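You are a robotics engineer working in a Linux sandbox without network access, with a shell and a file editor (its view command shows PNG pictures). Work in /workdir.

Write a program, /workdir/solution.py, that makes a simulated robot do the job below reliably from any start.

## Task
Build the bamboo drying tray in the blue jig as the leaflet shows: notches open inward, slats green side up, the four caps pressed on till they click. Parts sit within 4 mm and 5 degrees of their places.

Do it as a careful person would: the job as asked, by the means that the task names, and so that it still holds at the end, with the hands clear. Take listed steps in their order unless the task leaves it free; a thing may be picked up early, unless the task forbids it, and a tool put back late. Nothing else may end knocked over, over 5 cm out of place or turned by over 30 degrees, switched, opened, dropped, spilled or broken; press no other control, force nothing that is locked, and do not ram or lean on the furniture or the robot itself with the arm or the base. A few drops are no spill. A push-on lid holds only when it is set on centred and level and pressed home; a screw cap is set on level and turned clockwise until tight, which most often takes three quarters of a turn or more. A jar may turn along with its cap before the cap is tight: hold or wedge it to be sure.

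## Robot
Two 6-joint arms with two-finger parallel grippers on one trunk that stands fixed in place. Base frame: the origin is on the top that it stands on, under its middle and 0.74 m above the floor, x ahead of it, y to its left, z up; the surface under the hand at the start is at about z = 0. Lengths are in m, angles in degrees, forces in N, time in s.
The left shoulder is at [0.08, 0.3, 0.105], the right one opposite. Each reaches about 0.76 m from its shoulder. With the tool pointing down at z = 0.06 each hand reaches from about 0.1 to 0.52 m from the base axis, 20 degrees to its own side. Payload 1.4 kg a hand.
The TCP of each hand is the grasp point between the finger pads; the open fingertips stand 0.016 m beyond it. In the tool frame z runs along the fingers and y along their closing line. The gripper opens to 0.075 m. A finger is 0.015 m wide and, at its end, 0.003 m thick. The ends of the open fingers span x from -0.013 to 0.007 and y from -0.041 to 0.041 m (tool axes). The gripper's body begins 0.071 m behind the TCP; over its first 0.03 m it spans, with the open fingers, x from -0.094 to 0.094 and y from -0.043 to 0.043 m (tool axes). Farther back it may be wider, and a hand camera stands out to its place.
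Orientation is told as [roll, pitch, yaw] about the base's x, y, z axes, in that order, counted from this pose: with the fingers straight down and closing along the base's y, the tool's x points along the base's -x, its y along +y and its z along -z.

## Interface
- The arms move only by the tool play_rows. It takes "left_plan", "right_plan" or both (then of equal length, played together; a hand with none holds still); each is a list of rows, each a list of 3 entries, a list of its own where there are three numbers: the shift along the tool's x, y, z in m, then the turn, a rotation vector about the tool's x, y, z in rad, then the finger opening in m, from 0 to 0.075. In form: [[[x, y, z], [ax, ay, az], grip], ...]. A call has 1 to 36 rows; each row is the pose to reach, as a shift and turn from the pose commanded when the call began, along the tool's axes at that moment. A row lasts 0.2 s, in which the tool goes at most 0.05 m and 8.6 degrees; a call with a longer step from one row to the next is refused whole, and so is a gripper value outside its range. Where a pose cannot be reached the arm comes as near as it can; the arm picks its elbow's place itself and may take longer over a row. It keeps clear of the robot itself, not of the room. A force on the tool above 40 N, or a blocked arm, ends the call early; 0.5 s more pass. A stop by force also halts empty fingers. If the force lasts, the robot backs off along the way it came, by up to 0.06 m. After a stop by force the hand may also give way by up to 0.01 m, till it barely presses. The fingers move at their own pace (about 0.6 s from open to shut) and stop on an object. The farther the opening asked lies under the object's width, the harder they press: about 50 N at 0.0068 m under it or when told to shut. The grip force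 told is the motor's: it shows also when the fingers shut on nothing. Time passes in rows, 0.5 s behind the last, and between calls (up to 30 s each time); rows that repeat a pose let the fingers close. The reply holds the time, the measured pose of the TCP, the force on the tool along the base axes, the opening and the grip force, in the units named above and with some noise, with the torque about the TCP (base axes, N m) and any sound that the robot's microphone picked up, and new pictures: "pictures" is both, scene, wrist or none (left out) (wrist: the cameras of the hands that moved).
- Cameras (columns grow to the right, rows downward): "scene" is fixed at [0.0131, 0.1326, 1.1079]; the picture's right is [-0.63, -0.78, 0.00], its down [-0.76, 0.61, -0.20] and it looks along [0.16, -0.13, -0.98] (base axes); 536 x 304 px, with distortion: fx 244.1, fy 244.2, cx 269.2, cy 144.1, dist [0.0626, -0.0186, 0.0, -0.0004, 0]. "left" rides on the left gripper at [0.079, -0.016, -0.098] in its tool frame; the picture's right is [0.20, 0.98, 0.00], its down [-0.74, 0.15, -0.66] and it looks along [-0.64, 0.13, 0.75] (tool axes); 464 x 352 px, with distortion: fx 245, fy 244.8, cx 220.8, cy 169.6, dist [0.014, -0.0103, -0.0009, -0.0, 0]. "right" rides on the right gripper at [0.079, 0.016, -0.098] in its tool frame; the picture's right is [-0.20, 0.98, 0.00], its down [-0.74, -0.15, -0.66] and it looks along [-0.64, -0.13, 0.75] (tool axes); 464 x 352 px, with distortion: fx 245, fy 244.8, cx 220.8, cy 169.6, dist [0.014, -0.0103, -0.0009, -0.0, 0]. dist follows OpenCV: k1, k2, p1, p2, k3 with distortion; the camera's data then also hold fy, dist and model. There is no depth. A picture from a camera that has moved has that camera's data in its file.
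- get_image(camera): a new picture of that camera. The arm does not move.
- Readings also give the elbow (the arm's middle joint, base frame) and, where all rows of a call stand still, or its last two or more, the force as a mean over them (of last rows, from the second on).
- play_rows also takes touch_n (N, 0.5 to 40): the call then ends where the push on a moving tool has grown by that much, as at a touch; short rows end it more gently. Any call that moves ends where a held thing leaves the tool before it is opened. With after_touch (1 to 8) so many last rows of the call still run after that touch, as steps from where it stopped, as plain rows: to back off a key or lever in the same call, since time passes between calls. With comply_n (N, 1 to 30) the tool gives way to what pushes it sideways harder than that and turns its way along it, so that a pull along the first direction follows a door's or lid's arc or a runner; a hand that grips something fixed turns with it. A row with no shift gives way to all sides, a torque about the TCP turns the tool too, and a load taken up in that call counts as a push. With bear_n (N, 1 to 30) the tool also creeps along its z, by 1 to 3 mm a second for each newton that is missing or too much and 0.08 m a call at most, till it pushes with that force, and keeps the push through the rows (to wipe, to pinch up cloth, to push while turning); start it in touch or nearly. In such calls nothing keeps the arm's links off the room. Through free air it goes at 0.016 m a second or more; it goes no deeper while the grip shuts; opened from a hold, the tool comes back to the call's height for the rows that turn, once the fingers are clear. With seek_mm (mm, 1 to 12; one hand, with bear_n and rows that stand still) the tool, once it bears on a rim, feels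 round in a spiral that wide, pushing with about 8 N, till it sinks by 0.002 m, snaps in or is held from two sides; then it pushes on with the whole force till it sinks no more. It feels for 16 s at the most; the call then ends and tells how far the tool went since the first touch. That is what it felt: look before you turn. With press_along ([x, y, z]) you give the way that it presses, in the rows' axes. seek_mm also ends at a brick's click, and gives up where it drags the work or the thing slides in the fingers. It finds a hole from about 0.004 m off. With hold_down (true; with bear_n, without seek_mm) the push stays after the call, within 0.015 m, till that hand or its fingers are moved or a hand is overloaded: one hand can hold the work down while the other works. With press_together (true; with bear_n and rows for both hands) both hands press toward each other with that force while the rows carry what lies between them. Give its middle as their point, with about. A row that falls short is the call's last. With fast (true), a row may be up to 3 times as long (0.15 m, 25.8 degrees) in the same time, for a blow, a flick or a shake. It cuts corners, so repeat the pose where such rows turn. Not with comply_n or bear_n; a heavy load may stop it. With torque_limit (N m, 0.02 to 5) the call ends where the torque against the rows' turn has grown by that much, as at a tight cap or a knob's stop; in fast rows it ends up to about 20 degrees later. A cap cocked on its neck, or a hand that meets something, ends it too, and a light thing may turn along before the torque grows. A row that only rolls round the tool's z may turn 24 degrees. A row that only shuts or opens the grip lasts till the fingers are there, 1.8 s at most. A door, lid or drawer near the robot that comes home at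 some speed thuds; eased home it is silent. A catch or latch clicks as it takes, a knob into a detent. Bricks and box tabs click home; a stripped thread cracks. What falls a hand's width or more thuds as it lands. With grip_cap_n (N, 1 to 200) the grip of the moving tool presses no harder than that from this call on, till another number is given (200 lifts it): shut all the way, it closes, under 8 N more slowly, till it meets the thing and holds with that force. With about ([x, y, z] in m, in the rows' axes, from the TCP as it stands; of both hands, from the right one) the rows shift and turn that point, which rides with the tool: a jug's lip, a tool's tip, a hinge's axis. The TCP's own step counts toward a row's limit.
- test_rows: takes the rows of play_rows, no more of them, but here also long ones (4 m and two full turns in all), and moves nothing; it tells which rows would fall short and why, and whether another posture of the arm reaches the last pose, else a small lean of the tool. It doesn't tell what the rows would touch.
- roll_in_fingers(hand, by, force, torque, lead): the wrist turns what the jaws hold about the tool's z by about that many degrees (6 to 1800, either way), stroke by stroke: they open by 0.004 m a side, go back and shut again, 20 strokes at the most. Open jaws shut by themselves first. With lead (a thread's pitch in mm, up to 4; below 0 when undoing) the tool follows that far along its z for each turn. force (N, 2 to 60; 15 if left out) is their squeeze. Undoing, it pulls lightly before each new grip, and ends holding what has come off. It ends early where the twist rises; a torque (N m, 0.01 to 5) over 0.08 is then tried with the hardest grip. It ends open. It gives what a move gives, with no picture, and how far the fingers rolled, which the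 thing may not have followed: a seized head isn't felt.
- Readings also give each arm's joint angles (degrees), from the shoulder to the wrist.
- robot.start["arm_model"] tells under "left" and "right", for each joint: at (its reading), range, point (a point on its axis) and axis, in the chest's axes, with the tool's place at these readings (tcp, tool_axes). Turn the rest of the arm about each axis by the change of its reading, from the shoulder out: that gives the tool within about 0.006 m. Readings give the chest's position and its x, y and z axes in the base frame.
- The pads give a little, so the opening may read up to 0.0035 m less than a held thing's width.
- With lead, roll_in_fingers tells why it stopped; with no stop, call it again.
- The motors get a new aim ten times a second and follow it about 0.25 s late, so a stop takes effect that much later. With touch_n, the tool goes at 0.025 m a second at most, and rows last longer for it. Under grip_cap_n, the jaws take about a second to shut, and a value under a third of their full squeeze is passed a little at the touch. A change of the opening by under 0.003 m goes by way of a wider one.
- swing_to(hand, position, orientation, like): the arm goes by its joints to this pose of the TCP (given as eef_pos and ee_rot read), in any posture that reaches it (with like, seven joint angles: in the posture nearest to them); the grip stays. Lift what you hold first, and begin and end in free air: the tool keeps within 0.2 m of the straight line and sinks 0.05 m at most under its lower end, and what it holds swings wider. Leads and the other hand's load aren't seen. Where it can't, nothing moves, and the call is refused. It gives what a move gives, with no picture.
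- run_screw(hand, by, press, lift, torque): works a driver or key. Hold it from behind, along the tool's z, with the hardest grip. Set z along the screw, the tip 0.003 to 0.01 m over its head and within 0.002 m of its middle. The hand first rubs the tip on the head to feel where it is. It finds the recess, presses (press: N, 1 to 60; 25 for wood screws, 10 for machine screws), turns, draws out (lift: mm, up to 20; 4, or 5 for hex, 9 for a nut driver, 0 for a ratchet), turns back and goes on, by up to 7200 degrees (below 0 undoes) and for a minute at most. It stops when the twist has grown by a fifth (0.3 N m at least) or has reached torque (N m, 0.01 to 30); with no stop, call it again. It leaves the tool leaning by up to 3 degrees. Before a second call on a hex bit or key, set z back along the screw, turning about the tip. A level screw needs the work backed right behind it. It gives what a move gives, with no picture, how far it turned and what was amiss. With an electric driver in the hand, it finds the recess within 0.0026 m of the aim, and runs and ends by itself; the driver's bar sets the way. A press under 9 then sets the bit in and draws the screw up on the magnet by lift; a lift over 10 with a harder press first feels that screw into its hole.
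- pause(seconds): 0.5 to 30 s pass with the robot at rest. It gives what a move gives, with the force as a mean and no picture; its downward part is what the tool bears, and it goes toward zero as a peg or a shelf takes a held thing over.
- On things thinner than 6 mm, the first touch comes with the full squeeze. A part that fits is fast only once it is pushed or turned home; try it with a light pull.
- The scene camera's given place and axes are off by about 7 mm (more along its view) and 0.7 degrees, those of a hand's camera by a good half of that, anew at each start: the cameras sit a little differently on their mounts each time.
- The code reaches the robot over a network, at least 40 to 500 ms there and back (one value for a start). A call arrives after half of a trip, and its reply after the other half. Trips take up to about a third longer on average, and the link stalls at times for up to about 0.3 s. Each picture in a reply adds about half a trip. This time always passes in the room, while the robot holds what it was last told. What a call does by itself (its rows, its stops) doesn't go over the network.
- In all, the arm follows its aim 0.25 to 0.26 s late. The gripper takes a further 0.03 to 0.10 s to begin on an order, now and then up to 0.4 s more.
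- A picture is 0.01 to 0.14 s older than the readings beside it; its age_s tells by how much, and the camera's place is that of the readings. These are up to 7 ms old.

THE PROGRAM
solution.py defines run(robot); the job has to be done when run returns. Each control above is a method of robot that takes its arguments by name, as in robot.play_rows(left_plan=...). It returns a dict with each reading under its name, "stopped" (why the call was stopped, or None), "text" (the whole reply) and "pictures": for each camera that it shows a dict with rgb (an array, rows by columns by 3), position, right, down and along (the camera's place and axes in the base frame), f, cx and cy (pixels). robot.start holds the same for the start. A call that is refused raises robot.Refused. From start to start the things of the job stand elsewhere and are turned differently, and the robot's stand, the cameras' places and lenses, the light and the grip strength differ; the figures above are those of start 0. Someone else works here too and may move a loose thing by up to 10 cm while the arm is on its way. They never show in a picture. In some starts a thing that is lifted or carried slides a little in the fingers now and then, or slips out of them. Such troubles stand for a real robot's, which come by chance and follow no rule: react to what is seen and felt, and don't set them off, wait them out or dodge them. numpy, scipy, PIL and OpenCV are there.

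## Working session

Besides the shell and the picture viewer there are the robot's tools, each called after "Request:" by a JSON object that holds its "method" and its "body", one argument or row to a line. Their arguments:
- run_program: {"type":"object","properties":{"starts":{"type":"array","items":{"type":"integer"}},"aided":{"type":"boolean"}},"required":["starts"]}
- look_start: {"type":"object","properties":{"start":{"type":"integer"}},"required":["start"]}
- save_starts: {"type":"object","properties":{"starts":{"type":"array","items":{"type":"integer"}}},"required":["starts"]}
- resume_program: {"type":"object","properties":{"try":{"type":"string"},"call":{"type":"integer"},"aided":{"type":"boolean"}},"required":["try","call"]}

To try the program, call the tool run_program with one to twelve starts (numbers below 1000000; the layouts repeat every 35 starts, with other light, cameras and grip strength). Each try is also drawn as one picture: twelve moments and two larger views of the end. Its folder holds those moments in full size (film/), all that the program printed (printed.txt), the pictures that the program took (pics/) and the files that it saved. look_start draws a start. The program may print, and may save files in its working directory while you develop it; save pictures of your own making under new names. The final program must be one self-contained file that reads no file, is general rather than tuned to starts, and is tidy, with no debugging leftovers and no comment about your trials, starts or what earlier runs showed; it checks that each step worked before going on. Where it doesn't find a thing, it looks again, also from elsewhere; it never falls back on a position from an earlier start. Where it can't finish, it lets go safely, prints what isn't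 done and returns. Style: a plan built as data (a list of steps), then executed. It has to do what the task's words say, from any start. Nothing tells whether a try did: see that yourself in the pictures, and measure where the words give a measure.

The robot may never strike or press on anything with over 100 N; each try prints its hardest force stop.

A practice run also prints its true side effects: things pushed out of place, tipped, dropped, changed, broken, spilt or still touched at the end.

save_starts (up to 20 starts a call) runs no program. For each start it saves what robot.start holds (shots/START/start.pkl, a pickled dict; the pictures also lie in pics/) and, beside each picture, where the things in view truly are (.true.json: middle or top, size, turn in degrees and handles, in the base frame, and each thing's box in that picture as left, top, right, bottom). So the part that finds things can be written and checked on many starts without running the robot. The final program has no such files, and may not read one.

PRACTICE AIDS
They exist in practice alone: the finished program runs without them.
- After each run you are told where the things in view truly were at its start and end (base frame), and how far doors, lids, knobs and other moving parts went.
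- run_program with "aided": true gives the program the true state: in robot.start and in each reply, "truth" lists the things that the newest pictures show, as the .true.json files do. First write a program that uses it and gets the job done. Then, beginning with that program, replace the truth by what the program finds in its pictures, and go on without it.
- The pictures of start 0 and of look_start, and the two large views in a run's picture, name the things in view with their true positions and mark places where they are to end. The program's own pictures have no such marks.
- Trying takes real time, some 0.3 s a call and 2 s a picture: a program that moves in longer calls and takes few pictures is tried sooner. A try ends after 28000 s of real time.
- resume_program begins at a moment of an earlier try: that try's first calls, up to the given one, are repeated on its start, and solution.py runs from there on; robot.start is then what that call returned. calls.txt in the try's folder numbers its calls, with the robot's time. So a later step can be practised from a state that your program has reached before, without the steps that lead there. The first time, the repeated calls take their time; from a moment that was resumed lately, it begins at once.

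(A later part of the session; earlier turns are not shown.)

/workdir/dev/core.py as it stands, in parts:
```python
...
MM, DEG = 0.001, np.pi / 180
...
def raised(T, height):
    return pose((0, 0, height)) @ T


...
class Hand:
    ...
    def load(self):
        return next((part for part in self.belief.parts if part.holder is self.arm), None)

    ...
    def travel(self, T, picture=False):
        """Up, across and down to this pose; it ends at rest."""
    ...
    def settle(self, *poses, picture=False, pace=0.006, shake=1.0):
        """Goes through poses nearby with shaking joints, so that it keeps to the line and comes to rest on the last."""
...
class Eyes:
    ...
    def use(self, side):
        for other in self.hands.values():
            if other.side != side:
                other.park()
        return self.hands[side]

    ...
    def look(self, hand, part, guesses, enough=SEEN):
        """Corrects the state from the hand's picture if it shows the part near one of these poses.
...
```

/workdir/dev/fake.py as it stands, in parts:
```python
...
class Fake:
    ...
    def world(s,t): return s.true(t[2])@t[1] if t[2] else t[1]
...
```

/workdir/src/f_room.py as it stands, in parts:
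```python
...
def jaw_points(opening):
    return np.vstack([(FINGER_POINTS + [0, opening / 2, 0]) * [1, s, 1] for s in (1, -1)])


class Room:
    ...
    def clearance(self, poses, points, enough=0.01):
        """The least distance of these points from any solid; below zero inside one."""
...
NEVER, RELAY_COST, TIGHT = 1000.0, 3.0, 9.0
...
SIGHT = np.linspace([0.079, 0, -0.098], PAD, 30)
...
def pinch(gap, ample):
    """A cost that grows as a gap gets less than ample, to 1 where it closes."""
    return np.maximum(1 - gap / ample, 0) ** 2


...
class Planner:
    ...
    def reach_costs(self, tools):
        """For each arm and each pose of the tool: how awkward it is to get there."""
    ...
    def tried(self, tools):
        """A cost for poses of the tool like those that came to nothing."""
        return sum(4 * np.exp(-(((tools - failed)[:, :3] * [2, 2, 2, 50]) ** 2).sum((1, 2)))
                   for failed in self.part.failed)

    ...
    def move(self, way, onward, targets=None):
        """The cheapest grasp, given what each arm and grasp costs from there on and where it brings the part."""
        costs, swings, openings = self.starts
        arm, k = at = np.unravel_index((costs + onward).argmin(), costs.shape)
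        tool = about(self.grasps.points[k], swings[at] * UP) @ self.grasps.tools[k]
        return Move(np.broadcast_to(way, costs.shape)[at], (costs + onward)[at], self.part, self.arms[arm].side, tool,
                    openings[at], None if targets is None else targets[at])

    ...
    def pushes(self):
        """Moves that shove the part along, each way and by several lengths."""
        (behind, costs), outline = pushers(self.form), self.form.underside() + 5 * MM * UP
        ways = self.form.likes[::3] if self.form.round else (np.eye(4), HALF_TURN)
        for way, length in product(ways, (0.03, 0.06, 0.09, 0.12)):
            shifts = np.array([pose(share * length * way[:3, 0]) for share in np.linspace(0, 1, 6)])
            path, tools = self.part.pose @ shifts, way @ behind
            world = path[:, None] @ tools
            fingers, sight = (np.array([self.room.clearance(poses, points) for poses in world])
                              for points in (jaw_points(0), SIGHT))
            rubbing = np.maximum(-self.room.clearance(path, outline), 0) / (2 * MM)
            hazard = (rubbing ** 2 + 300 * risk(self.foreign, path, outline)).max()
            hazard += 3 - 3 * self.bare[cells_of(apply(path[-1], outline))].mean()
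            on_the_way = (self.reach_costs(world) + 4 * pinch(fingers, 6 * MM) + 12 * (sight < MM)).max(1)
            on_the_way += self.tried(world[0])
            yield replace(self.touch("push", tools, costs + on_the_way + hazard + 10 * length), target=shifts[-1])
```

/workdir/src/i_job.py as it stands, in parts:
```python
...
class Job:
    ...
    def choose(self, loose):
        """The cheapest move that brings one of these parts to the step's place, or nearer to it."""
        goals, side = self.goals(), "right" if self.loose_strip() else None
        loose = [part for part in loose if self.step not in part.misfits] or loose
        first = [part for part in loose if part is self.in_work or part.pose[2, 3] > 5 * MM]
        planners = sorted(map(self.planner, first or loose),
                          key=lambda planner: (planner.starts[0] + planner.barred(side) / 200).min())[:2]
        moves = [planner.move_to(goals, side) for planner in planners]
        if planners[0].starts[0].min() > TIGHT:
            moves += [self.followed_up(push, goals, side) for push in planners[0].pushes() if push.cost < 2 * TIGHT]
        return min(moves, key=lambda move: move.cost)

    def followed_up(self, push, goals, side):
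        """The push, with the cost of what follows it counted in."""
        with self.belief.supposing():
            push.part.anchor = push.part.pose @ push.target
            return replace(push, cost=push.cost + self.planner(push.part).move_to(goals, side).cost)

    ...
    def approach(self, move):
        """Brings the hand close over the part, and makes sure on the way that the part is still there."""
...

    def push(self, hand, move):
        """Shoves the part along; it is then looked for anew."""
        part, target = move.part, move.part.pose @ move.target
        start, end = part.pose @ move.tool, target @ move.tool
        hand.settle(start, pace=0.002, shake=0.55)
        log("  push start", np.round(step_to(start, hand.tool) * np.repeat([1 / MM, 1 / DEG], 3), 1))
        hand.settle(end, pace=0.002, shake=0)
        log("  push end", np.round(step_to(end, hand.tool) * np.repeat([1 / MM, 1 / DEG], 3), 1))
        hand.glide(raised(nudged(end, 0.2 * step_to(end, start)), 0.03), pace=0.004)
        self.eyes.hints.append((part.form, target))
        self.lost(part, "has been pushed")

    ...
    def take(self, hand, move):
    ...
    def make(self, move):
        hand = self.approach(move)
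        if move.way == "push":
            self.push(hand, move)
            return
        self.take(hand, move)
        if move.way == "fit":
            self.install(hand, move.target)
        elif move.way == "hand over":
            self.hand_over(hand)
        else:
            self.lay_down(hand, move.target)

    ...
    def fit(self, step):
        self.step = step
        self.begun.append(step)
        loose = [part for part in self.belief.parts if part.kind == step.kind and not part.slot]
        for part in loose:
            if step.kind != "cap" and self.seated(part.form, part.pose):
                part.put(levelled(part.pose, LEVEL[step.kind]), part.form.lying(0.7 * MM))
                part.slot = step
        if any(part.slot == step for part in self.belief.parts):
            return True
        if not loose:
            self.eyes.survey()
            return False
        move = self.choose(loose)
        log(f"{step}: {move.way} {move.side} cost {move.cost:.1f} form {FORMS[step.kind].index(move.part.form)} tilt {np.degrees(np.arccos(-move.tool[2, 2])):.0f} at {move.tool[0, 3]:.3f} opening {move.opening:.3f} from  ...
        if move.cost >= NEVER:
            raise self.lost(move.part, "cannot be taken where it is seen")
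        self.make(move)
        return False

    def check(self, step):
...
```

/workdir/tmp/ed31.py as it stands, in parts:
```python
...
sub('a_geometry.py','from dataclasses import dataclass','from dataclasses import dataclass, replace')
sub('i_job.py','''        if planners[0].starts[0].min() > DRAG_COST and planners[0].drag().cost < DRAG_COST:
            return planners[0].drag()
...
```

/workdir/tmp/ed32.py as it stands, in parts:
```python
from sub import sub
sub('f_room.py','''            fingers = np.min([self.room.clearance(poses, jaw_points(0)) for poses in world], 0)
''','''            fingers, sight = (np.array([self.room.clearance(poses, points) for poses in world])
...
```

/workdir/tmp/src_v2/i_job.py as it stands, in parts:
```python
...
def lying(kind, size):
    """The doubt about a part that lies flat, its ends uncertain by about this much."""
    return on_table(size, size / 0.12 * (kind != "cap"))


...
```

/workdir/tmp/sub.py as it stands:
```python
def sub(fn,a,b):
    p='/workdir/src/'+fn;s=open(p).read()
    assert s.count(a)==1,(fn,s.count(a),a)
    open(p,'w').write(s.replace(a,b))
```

```bash
cd /workdir; grep -n "trial slat" tmp/f20.txt | head -24 | cut -c1-120; grep -n "trial slat 0 .*\[ *0.0[89]" tmp/f20.txt | cut -c1-120 | head; cd dev; python3 - <<'EOF'
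import pickle,numpy as np
for i in (10,20,22):
    W,tb,_,_=pickle.load(open(f'/workdir/tmp/lay{i}.pkl','rb'))
    print(i,W[:3,3].round(3),[(T[:2,3].round(3).tolist(),round(np.degrees(np.arctan2(T[1,0],T[0,0])))) for k,T in tb if k=='slat' and np.hypot(*T[:2,3])<.2])
EOF
ls /workdir/runs 2>/dev/null | tail -5; ls /workdir
```

```text
1:28 0 17 |   trial slat 0 0.95 [0.086 0.254 0.   ] 85 9
5:28 0 17 |   trial slat 0 0.94 [ 0.022  0.257 -0.   ] 79 8
7:28 0 17 |   trial slat 0 0.94 [-0.205  0.279 -0.   ] 139 7
11:28 0 17 |   trial slat 0 0.94 [-0.195  0.11  -0.   ] 49 6
15:28 0 17 |   trial slat 0 0.94 [ 0.183  0.256 -0.   ] 88 5
17:28 0 17 |   trial slat 0 0.93 [0.304 0.28  0.   ] -1 4
21:28 0 17 |   trial slat 0 0.93 [ 0.25   0.178 -0.   ] 82 3
23:28 0 17 |   trial slat 0 0.93 [-0.083  0.255  0.   ] 116 2
538:271 14 105 |   trial slat 1 0.5 [ 0.09   0.052 -0.   ] 90 1
539:271 14 105 |   trial slat 1 0.47 [ 0.089  0.052 -0.   ] -90 1
540:271 14 105 |   trial slat 0 0.36 [-0.009 -0.093  0.045] 0 1
541:271 14 105 |   trial slat 1 0.27 [ 0.092 -0.078 -0.   ] -92 1
542:271 14 105 |   trial slat 1 0.08 [ 0.092 -0.078 -0.   ] 87 1
543:271 14 105 |   trial slat 0 0.03 [ 0.006 -0.115  0.043] 0 1
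544:271 14 105 |   trial slat 0 0.0 [-0.092 -0.036  0.   ] 90 1
545:271 14 105 |   trial slat 0 0.0 [-0.022  0.012  0.   ] 0 1
546:271 14 105 |   trial slat 0 0.0 [-0.02   0.066  0.   ] 0 1
547:271 14 105 |   trial slat 0 0.0 [ 0.022 -0.07   0.   ] 0 1
548:271 14 105 |   trial slat 0 0.0 [-0.022 -0.016  0.   ] 0 1
549:271 14 105 |   trial slat 1 -0.01 [-0.095  0.044 -0.   ] -92 1
550:271 14 105 |   trial slat 2 -0.03 [-0.094  0.038  0.   ] 90 1
551:271 14 105 |   trial slat 2 -0.03 [0.092 0.054 0.   ] 90 1
552:271 14 105 |   trial slat 2 -0.04 [-0.095 -0.105 -0.   ] 88 1
553:271 14 105 |   trial slat 0 -0.06 [-0.002  0.049  0.044] 0 1
1:28 0 17 |   trial slat 0 0.95 [0.086 0.254 0.   ] 85 9
710:371 14 248 |   trial slat 0 -0.03 [0.094 0.048 0.   ] 87 1
830:452 14 347 |   trial slat 0 0.0 [0.092 0.026 0.   ] 90 1
832:452 14 347 |   trial slat 0 -0.03 [0.092 0.026 0.012] 90 1
889:492 14 394 |   trial slat 0 0.21 [0.089 0.034 0.011] 91 1
896:492 14 394 |   trial slat 0 0.0 [0.092 0.034 0.   ] 90 1
963:549 14 457 |   trial slat 0 0.0 [ 0.092 -0.032  0.   ] 90 1
968:549 14 457 |   trial slat 0 -0.03 [ 0.092 -0.032  0.012] 90 1
996:566 14 479 |   trial slat 0 0.0 [0.096 0.052 0.   ] 90 1
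1084:596 14 517 |   trial slat 0 -0.21 [ 0.084 -0.14   0.036] 162 1
10 [-0.34   0.206  0.   ] [([0.016, 0.164], 179)]
20 [-0.346  0.188  0.   ] [([-0.017, 0.15], 177)]
22 [-0.33   0.012  0.   ] [([0.111, 0.065], -90)]
023_start123
023_start124
023_start125
023_start127
023_start130
dev
pics
runs
shots
solution.py
src
start0
tmp
```

```bash
cd /workdir; sed -n 555,600p tmp/f22.txt | cut -c1-150; cat src/b_shapes.py | sed -n 60,151p
```

```text
239 15 66 |    look 0.93 [0.94] took 0 137
239 15 66 |   result True [[0.0, 0.0, -0.0], [0.0, -0.1, -0.0]]
241 15 66 |     try 0.95 offset 0 shows 0.99
241 15 66 |    look 0.94 [0.95] took 0 463
241 15 66 |   result True [[0.1, 0.0, 0.0], [0.1, -0.0, 0.0]]
241 15 69 | fit the slat at x = +0.000, y = +0.108 of the jig: push right cost 15.3 form 0 tilt 20 at -0.088 opening 0.000 from [0.111 0.065 0.   ]
243 15 69 |     try 0.0 offset 0 shows 0.50
243 15 69 |     try 0.0 offset 0 shows 0.50
243 15 69 |     try 0.0 offset 0 shows 0.50
243 15 69 |    look 0.94 [0.0, 0.0, 0.0] took 0 0
While trying to fit the slat at x = +0.000, y = +0.108 of the jig: the slat is not where it was
252 15 83 |   trial slat 0 0.81 [0.111 0.065 0.   ] 90 1
252 15 83 |   FOUND
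252 15 83 |   trial slat 0 0.79 [0.111 0.065 0.   ] 90 0
252 15 83 |   trial slat 0 0.59 [0.108 0.088 0.005] 90 0
252 15 83 |   trial slat 0 0.38 [ 0.001 -0.024  0.038] -1 0
252 15 83 |   trial slat 0 0.37 [0.088 0.088 0.032] 82 0
252 15 83 |   trial slat 0 0.18 [ 0.001 -0.023  0.039] 0 0
252 15 83 |   trial slat 2 0.06 [0.094 0.064 0.   ] 96 0
252 15 83 |   trial slat 0 0.0 [0.068 0.018 0.046] 66 0
252 15 83 |   trial slat 0 0.0 [-0.022  0.094  0.   ] 3 0
252 15 83 |   trial slat 0 0.0 [-0.026  0.042  0.   ] 177 0
252 15 83 |   trial slat 0 0.0 [-0.014  0.014  0.   ] 0 0
252 15 83 |   trial slat 0 0.0 [-0.016 -0.016  0.   ] 3 0
252 15 83 |   trial slat 1 -0.03 [-0.092 -0.038  0.   ] 90 0
252 15 83 |   trial slat 1 -0.03 [-0.092 -0.038  0.   ] -90 0
252 15 83 |   trial slat 2 -0.03 [-0.092 -0.038  0.   ] 93 0
252 15 83 |   trial slat 1 -0.17 [ 0.074 -0.18   0.   ] 60 0
252 15 83 |   trial slat 1 -0.17 [ 0.074 -0.18   0.   ] -120 0
252 15 83 |   trial slat 1 -0.17 [-0.099  0.098 -0.   ] -95 0
252 15 83 |   trial slat 2 -0.18 [-0.098  0.1    0.   ] 87 0
252 15 83 |   trial slat 1 -0.18 [-0.102  0.096  0.   ] 84 0
252 15 83 |   trial slat 1 -0.18 [ 0.008 -0.043  0.042] 179 0
252 15 83 |   trial slat 0 -0.21 [-0.06  -0.086  0.046] 39 0
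252 15 83 |   trial slat 1 -0.21 [0.094 0.064 0.   ] 96 0
252 15 83 |   trial slat 0 -0.21 [-0.014 -0.04   0.032] 0 0
252 15 83 |   trial slat 1 -0.22 [-0.09   0.092  0.022] -90 0
252 15 83 |   trial slat 1 -0.23 [0.014 0.04  0.044] -177 0
252 15 83 |   trial slat 1 -0.23 [0.017 0.035 0.046] 1 0
252 15 83 |   trial slat 1 -0.23 [ 0.01  -0.038  0.045] -3 0
252 15 83 |   trial slat 1 -0.24 [-0.058 -0.074  0.046] 102 0
252 15 83 |   trial slat 1 -0.24 [-0.09   0.092  0.022] 90 0
252 15 83 |   trial slat 1 -0.24 [-0.058 -0.074  0.046] -78 0
252 15 83 |   trial slat 2 -0.24 [-0.056 -0.08   0.046] 99 0
252 15 83 |   trial slat 1 -0.26 [0.107 0.065 0.   ] -89 0
252 15 85 | fit the slat at x = +0.000, y = +0.108 of the jig: fit left cost 1000.0 form 0 tilt 10 at -0.042 opening 0.000 from [0.111 0.065 0.   ]
def tapered(levels, paint):
    """Levels: half length, half width and height."""
    return Solid([(u * x, v * y, z) for x, y, z in levels for u in (-1, 1) for v in (-1, 1)], paint)


def lathe(x, profile, paint):
    angles = np.arange(20) * np.pi / 10
    return Solid([(x + r * np.cos(a), r * np.sin(a), z) for r, z in profile for a in angles], paint)


def part_solids():
    """Each part about the middle of its underside, lying along x; a rail's notches open toward +y."""
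    def holes(top):
        return [lathe(x, [(0.0039, -2e-5), (0.0039, top + 2e-5)], HOLE) for x in (-PIN_Y, PIN_Y)]

    teeth = [box((max((k - 5) * PITCH + 0.0071, -0.123), min((k - 4) * PITCH - 0.0071, 0.123)), (-0.007, 0.011),
                 (0.0102, 0.0183), WOOD, chamfer=0.0018) for k in range(10)]
    wall = box((-0.123, 0.123), (-0.011, -0.007), (0.0102, 0.0183), WOOD)
    pins = [lathe(x, [(0.003, BATTEN_TOP), (0.003, 0.052), (0.0022, PIN_TOP)], WOOD) for x in (-PIN_X, PIN_X)]
    pockets = []
    for s, y in product((-1, 1), (-PIN_Y, PIN_Y)):
        pockets.append(box((s * 0.0921, s * 0.0997), (y - 0.0204, y + 0.0204), (JIG_TOP, 0.0182), BLUE))
        pockets += [box((s * 0.0605, s * 0.0921), (y + t * 0.0128, y + t * 0.0204), (JIG_TOP, 0.0182), BLUE)
                    for t in (-1, 1)]
    return {"jig": [bar(0.1017, 0.1548, 0, JIG_TOP, BLUE)] + pockets,
            "batten": [bar(0.0897, 0.0118, 0, BATTEN_TOP, BROWN)] + pins,
            "rail": [bar(0.1449, 0.011, 0, 0.0102, WOOD), wall] + teeth + holes(0.0102),
            "strip": [bar(0.1448, 0.0109, 0, 0.0092, BROWN)] + holes(0.0092),
            "slat": [tapered([(0.0781, 0.0062, 0), (0.0781, 0.0065, 0.0088)], PITH),
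                     tapered([(0.0781, 0.0065, 0.0088), (0.0765, 0.003, 0.0099)], GREEN)],
            "cap": [lathe(0, [(0.0089, 0), (0.0089, 0.015), (0.0083, 0.017), (0.007, 0.0187)], WOOD),
                    lathe(0, [(0.0033, -2e-5), (0.0033, MM)], HOLE)]}


def block(size):
    """The corners of a block that stands on the origin."""
    return np.array(list(product((-0.5, 0.5), (-0.5, 0.5), (0, 1)))) * size


class Form:
    """A kind of part lying on one of its faces, about the middle of that face and along x."""

    def __init__(self, kind, solids, roll, pitch, paint, likes):
        axes = turn(np.array([roll, pitch, 0]) * DEG)
        corners = block(SIZE[kind]) @ axes.T
        self.kind, self.paint, self.tipped, self.round = kind, paint, bool(roll or pitch), likes > 2
        self.size = self.length, self.width, self.height = np.ptp(corners, axis=0)
        self.upright = pose(self.size * [-0.5, -0.5, 0] - corners.min(0), axes)
        self.shape = Shape([Solid(apply(self.upright, solid.corners), solid.paint) for solid in solids])
        self.likes = np.array([flat(0, 0, 2 * np.pi * k / likes) for k in range(likes)])
        self.ends = np.array([[-0.5, 0, 0], [0.5, 0, 0]]) * self.length * (not self.round)

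    def corners(self, extra=0.0):
        return block(self.size + [2 * extra, 2 * extra, 0])

    def underside(self, more_length=0.0, more_width=0.0):
        halves = self.length / 2 + more_length, self.width / 2 + more_width
        return np.array(list(product(*(np.linspace(-a, a, int(a / 0.006) + 2) for a in halves), [0])))

    def lying(self, size):
        """The doubt about such a part that lies flat, its ends uncertain by about this much."""
        yaw = size / min(self.length, 0.12) * (not self.round)
        return spread(size, size, 0.05 * MM, 0.02 * DEG, 0.02 * DEG, yaw)

    def doubt_at(self, T, size):
        """The doubt about a part that was found here: off the table it may lie askew."""
        along = T[:3, 0]
        askew = block_diag(spread(0, 0, size / 2), (size / 0.05) ** 2 * np.outer(along, along)
                           + spread(size, size, 0) / max(self.length, 0.05) ** 2)
        return self.lying(size) + askew * (T[2, 3] > MM)


# A finger's sections in the tool frame: z, its span in x, its inner and outer face from the jaw.
FINGER = np.array([[14.9, -5.7, 6.5, -0.3, 2.4], [-12, -29.4, 7, 0.6, 6.9],
                   [-53.2, -66.9, 5.1, 3.4, 25.8], [-63, -80, 5.1, 3.4, 24.5]]) * MM


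def finger_shape(sign, has_plate):
    solids = [Solid([(x, sign * y, s[0]) for s in FINGER[k:k + 2] for x in s[1:3] for y in s[3:]], HAND)
              for k in range(3)]
    if has_plate:
        return Shape(solids + [box((-0.02, 0.005), (-sign * 0.0342, sign * 0.0255), (-0.085, -0.0623), HAND)])
    return Shape(solids + [box((-0.09, 0), (sign * 0.002, sign * 0.0255), (-0.085, -0.0625), HAND)])


FORMS = {kind: [Form(kind, solids, *way) for way in LIES[kind]] for kind, solids in part_solids().items()}
UPRIGHT = {kind: forms[0] for kind, forms in FORMS.items()}
FINGERS = {"left": (finger_shape(1, True), finger_shape(-1, False)),
           "right": (finger_shape(1, False), finger_shape(-1, True))}
PALM = Shape([box((-0.07, 0.002), (-0.042, 0.042), (-0.15, -0.069), HAND)])
```

```bash
cd /workdir; grep -hE "drag|While" runs/023_start125/log.txt runs/023_start115/log.txt runs/023_start127/log.txt 2>/dev/null | cut -c1-190 | head -40; ls runs | tail -14
```

```text
  77    378   471| PRINT While trying to fit the rail at x = +0.072, y = +0.000 of the jig: the right arm was stopped: stopped in row 7 (right hand): the held thing left the tool; the comman
  78    380   472| PRINT While trying to fit the rail at x = +0.072, y = +0.000 of the jig: the rail has slipped out of the fingers
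 304   1375  1828| PRINT While trying to fit the strip at x = +0.072, y = +0.000 of the jig: the strip is not seen in its place
  72    359   458| PRINT While trying to fit the rail at x = +0.072, y = +0.000 of the jig: the rail lies otherwise than it did
 217    978  1318| PRINT While trying to fit the slat at x = +0.000, y = +0.054 of the jig: the slat did not come between the fingers
 231   1048  1397| PRINT While trying to fit the slat at x = +0.000, y = +0.054 of the jig: the slat does not sit in the fingers as it was taken
 238   1075  1430| PRINT While trying to fit the slat at x = +0.000, y = +0.054 of the jig: the right arm was stopped: held back by something
 261   1172  1546| PRINT While trying to fit the slat at x = +0.000, y = +0.081 of the jig: the slat did not come between the fingers
 277   1263  1644| PRINT While trying to fit the slat at x = +0.000, y = +0.081 of the jig: the slat did not come between the fingers
 303   1396  1812| fit the slat at x = +0.000, y = +0.108 of the jig: drag left cost 0.0 form 0 tilt 20 at -0.008 opening 0.000 from [0.025 0.163 0.   ]
 306   1411  1829|   drag [ 1.  -2.5  1.4 -0.7 -0.8  0. ]
 307   1415  1834|   drag [ 1.4 -6.9 -4.8 -1.6 -0.9  0.1]
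 315   1460  1901| fit the slat at x = +0.000, y = +0.108 of the jig: drag left cost 0.0 form 0 tilt 20 at -0.008 opening 0.000 from [0.026 0.163 0.   ]
 320   1495  1934|   drag [ 1.4 -2.   1.5 -0.6 -0.5  0. ]
 321   1499  1939|   drag [ 1.2 -9.  -2.  -2.1 -1.1 -0.1]
 329   1538  1998| fit the slat at x = +0.000, y = +0.108 of the jig: drag left cost 0.0 form 0 tilt 20 at -0.008 opening 0.000 from [0.027 0.164 0.   ]
 334   1574  2035|   drag [ 1.1 -2.2  2.  -0.7 -0.5  0. ]
 335   1578  2039|   drag [ 1.2 -8.8 -2.3 -2.  -1.1 -0.2]
 343   1621  2096| fit the slat at x = +0.000, y = +0.108 of the jig: drag left cost 0.0 form 0 tilt 20 at -0.008 opening 0.000 from [0.028 0.164 0.   ]
 348   1656  2129|   drag [ 0.6 -2.6  1.6 -0.7 -0.6 -0.2]
 349   1660  2134|   drag [ 2.  -8.6 -2.9 -2.  -1.2 -0.2]
 358   1706  2194| fit the slat at x = +0.000, y = +0.108 of the jig: drag left cost 0.0 form 0 tilt 20 at -0.008 opening 0.000 from [0.029 0.164 0.   ]
 363   1742  2227|   drag [ 0.7 -2.4  1.5 -0.6 -0.6 -0.1]
 364   1746  2232|   drag [ 0.6 -6.9 -4.9 -1.7 -0.8 -0.2]
 187    905  1200| PRINT While trying to fit the slat at x = +0.000, y = +0.027 of the jig: the slat lies otherwise than it did
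 188    912  1209| PRINT While trying to fit the slat at x = +0.000, y = +0.027 of the jig: the slat lies otherwise than it did
 190    924  1223| PRINT While trying to fit the slat at x = +0.000, y = +0.027 of the jig: the slat lies otherwise than it did
 191    934  1235| PRINT While trying to fit the slat at x = +0.000, y = +0.027 of the jig: the slat is not where it was
 207   1031  1339| PRINT While trying to fit the slat at x = +0.000, y = +0.027 of the jig: the slat did not come between the fingers
 216   1080  1392| PRINT While trying to fit the slat at x = +0.000, y = +0.027 of the jig: the slat lies otherwise than it did
 222   1104  1419| PRINT While trying to fit the slat at x = +0.000, y = +0.027 of the jig: the slat did not come between the fingers
 240   1188  1515| PRINT While trying to fit the slat at x = +0.000, y = +0.027 of the jig: the slat has to be looked for where it was laid down
 263   1296  1652| PRINT While trying to fit the slat at x = +0.000, y = +0.054 of the jig: the slat lies otherwise than it did
 264   1302  1660| PRINT While trying to fit the slat at x = +0.000, y = +0.054 of the jig: the slat lies otherwise than it did
 270   1327  1692| PRINT While trying to fit the slat at x = +0.000, y = +0.054 of the jig: the slat does not sit in the fingers as it was taken
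 273   1342  1715| PRINT While trying to fit the slat at x = +0.000, y = +0.054 of the jig: something is in the way of the slat
 277   1360  1741| PRINT While trying to fit the slat at x = +0.000, y = +0.054 of the jig: something is in the way of the slat
 280   1375  1763| PRINT While trying to fit the slat at x = +0.000, y = +0.054 of the jig: something is in the way of the slat
 301   1463  1887| PRINT While trying to fit the slat at x = +0.000, y = +0.081 of the jig: the slat is not where it was
 324   1584  2037| PRINT While trying to fit the slat at x = +0.000, y = +0.081 of the jig: the slat did not come between the fingers
021_start111
022_start111
023_start111
023_start113
023_start115
023_start117
023_start118
023_start120
023_start121
023_start123
023_start124
023_start125
023_start127
023_start130
```

```bash
cd /workdir/tmp; cat > ed33.py <<'EOF'
from sub import sub
sub('f_room.py','''            fingers, sight = (np.array([self.room.clearance(poses, points) for poses in world])
                              for points in (jaw_points(0), SIGHT))
''','''            fingers = np.array([self.room.clearance(poses, jaw_points(0)) for poses in world])
''')
sub('f_room.py','''            on_the_way = (self.reach_costs(world) + 4 * pinch(fingers, 6 * MM) + 12 * (sight < MM)).max(1)
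            on_the_way += self.tried(world[0])
''','''            on_the_way = (self.reach_costs(world) + 4 * pinch(fingers, 6 * MM)).max(1) + self.tried(world[0])
''')
sub('i_job.py','''            moves += [self.followed_up(push, goals, side) for push in planners[0].pushes() if push.cost < 2 * TIGHT]
''','''            pushes = sorted(planners[0].pushes(), key=lambda push: push.cost)[:5]
            moves += [self.followed_up(push, goals, side) for push in pushes if push.cost < NEVER]
''')
sub('i_job.py','''    def push(self, hand, move):
        """Shoves the part along; it is then looked for anew."""
        part, target = move.part, move.part.pose @ move.target
        start, end = part.pose @ move.tool, target @ move.tool
        hand.settle(start, pace=0.002, shake=0.55)
''','''    def push(self, move):
        """Shoves the part along, also where the camera cannot see it from the hand's pose; then looks for it anew."""
        hand, part = self.eyes.use(move.side), move.part
        part.failed.append(part.pose @ move.tool)
        hand.grip = 0.0
        hand.travel(raised(part.pose @ move.tool, 0.04), picture=True)
        self.eyes.look(hand, part, [(part.pose, part.form.lying(MM), 0)], enough=0)
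        hand.settle(raised(part.pose @ move.tool, part.form.height + 2 * MM), picture=True)
        self.eyes.look(hand, part, [(part.pose, part.form.lying(MM), 0)], enough=0)
        target = part.pose @ move.target
        start, end = part.pose @ move.tool, target @ move.tool
        hand.settle(start, pace=0.002, shake=0.55)
''')
sub('i_job.py','''        hand = self.approach(move)
        if move.way == "push":
            self.push(hand, move)
            return
        self.take(hand, move)
''','''        hand = self.approach(move)
        self.take(hand, move)
''')
sub('i_job.py','''        self.make(move)
        return False
''','''        (self.push if move.way == "push" else self.make)(move)
        return False
''')
EOF
python3 ed33.py; cd ..; python3 dev/make.py; cd dev; (Z=-7,5 timeout 420 python3 fake.py 22 > ../tmp/f22.txt 2>&1 &  Z=3,-4 timeout 420 python3 fake.py 10 > ../tmp/f10.txt 2>&1; wait); cd ..; for f in tmp/f22.txt tmp/f10.txt; do echo == $f; grep -E "While|!!|push|Not done|calls|Error|slat at x = \+0.000, y = \+0.108" $f | cut -c1-200 | tail -12; done
```

```text
== tmp/f22.txt
241 15 70 | fit the slat at x = +0.000, y = +0.108 of the jig: push right cost 3.3 form 0 tilt 20 at -0.088 opening 0.000 from [0.111 0.065 0.   ]
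245 15 71 |   push start [-0. -0. -0. -0.  0. -0.]
247 15 71 |   push end [ 0.  -0.1  0.   0.   0.  -0. ]
255 15 86 | fit the slat at x = +0.000, y = +0.108 of the jig: fit left cost 0.1 form 0 tilt 20 at 0.043 opening 0.026 from [0.111 0.15  0.   ]
calls 385 pics 242 simtime 1664.9999999999973 cpu 115.19322633743286
== tmp/f10.txt
235 14 75 | fit the slat at x = +0.000, y = +0.108 of the jig: push right cost 3.1 form 0 tilt 10 at -0.088 opening 0.000 from [ 0.016  0.164 -0.   ]
238 14 75 |   push start [ 0.  0. -0.  0. -0.  0.]
240 14 75 |   push end [ 0.  0. -0.  0. -0.  0.]
249 14 91 | fit the slat at x = +0.000, y = +0.108 of the jig: fit left cost 0.1 form 0 tilt 28 at -0.009 opening 0.026 from [ 0.131  0.162 -0.   ]
calls 397 pics 244 simtime 1695.199999999998 cpu 128.31146502494812
```

```bash
cd /workdir; echo '{"limit":4300}' > dev/cfg.json; rm -rf tmp/src_024; cp -r src tmp/src_024; cat dev/harness.py | head -60
```

```text
"""dev harness: logs to log.txt, records calls, checkpoints before each step, resumes from them"""
import kin,core,shutil,pickle,glob,time,os,traceback,json
import numpy as np
def save(job,R,fn,core=core):
    ids={id(f):(k,i) for k,fs in core.FORMS.items() for i,f in enumerate(fs)};ids[id(R)]='R'
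    shots,job.jig_shots=job.jig_shots,[]
    class P(pickle.Pickler):
        def persistent_id(s,o): return ids.get(id(o))
    P(open(fn,'wb')).dump(job);job.jig_shots=shots
def restore(R,fn,core=core):
    class U(pickle.Unpickler):
        def persistent_load(s,i): return R if i=='R' else core.FORMS[i[0]][i[1]]
    return U(open(fn,'rb')).load()
class Rec(kin.Rec):
    t=0;t0=time.time();limit=4600
    def __getattr__(s,name):
        g=kin.Rec.__getattr__(s,name)
        def h(**k):
            if time.time()-s.t0>s.limit: raise Exception('real time limit')
            if s.f.tell()>30e6: s.f=open(f'log{s.n:04d}.pkl','wb')
            r=g(**k);s.t=r.get('time_s',s.t);return r
        return h
def run(robot):
    cfg=json.load(open('/workdir/dev/cfg.json')) if os.path.exists('/workdir/dev/cfg.json') else {}
    shutil.copy('/workdir/dev/core.py','core_used.py');R=Rec(robot);R.limit=cfg.get('limit',4600);f=open('log.txt','w');t0=time.time()
    def log(*w,quiet=False): quiet or print(f'{R.n:4d} {R.t:6.0f} {time.time()-t0:5.0f}|',*w,file=f,flush=True)
    def both(*w): log('PRINT',*w);print(*w)
    core.log=log;core.print=both;co=core.Job.carry_out
    def carry_out(job,step):
        k=core.make_plan().index(step)
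        if k in cfg.get('skip',[]): return True
        if k>=cfg.get('until',99): return False
        save(job,R,f'ckpt_{k:02d}_call{R.n}_t{R.t:.1f}.pkl');log('STEP',k,step);return co(job,step)
    core.Job.carry_out=carry_out
    try:
        job=None
        if R.start['time_s']>0:
            fn=glob.glob('/workdir/runs/'+cfg['ckpt'])[0];b=os.path.basename(fn).split('_')
            R.n=int(b[2][4:]);R.t=R.start['time_s'];job=restore(R,fn);log('resumed',fn)
        if cfg.get('hook'): __import__(cfg['hook']).install(core,R,cfg)
        if job: job.run(core.make_plan()[int(b[1]):])
        else: core.run(R)
    except Exception: log(traceback.format_exc());print(traceback.format_exc()[-200:])
    log('END');print('END calls',R.n,'sim',R.t,'real',round(time.time()-t0),'cpu',round(time.process_time()))
```

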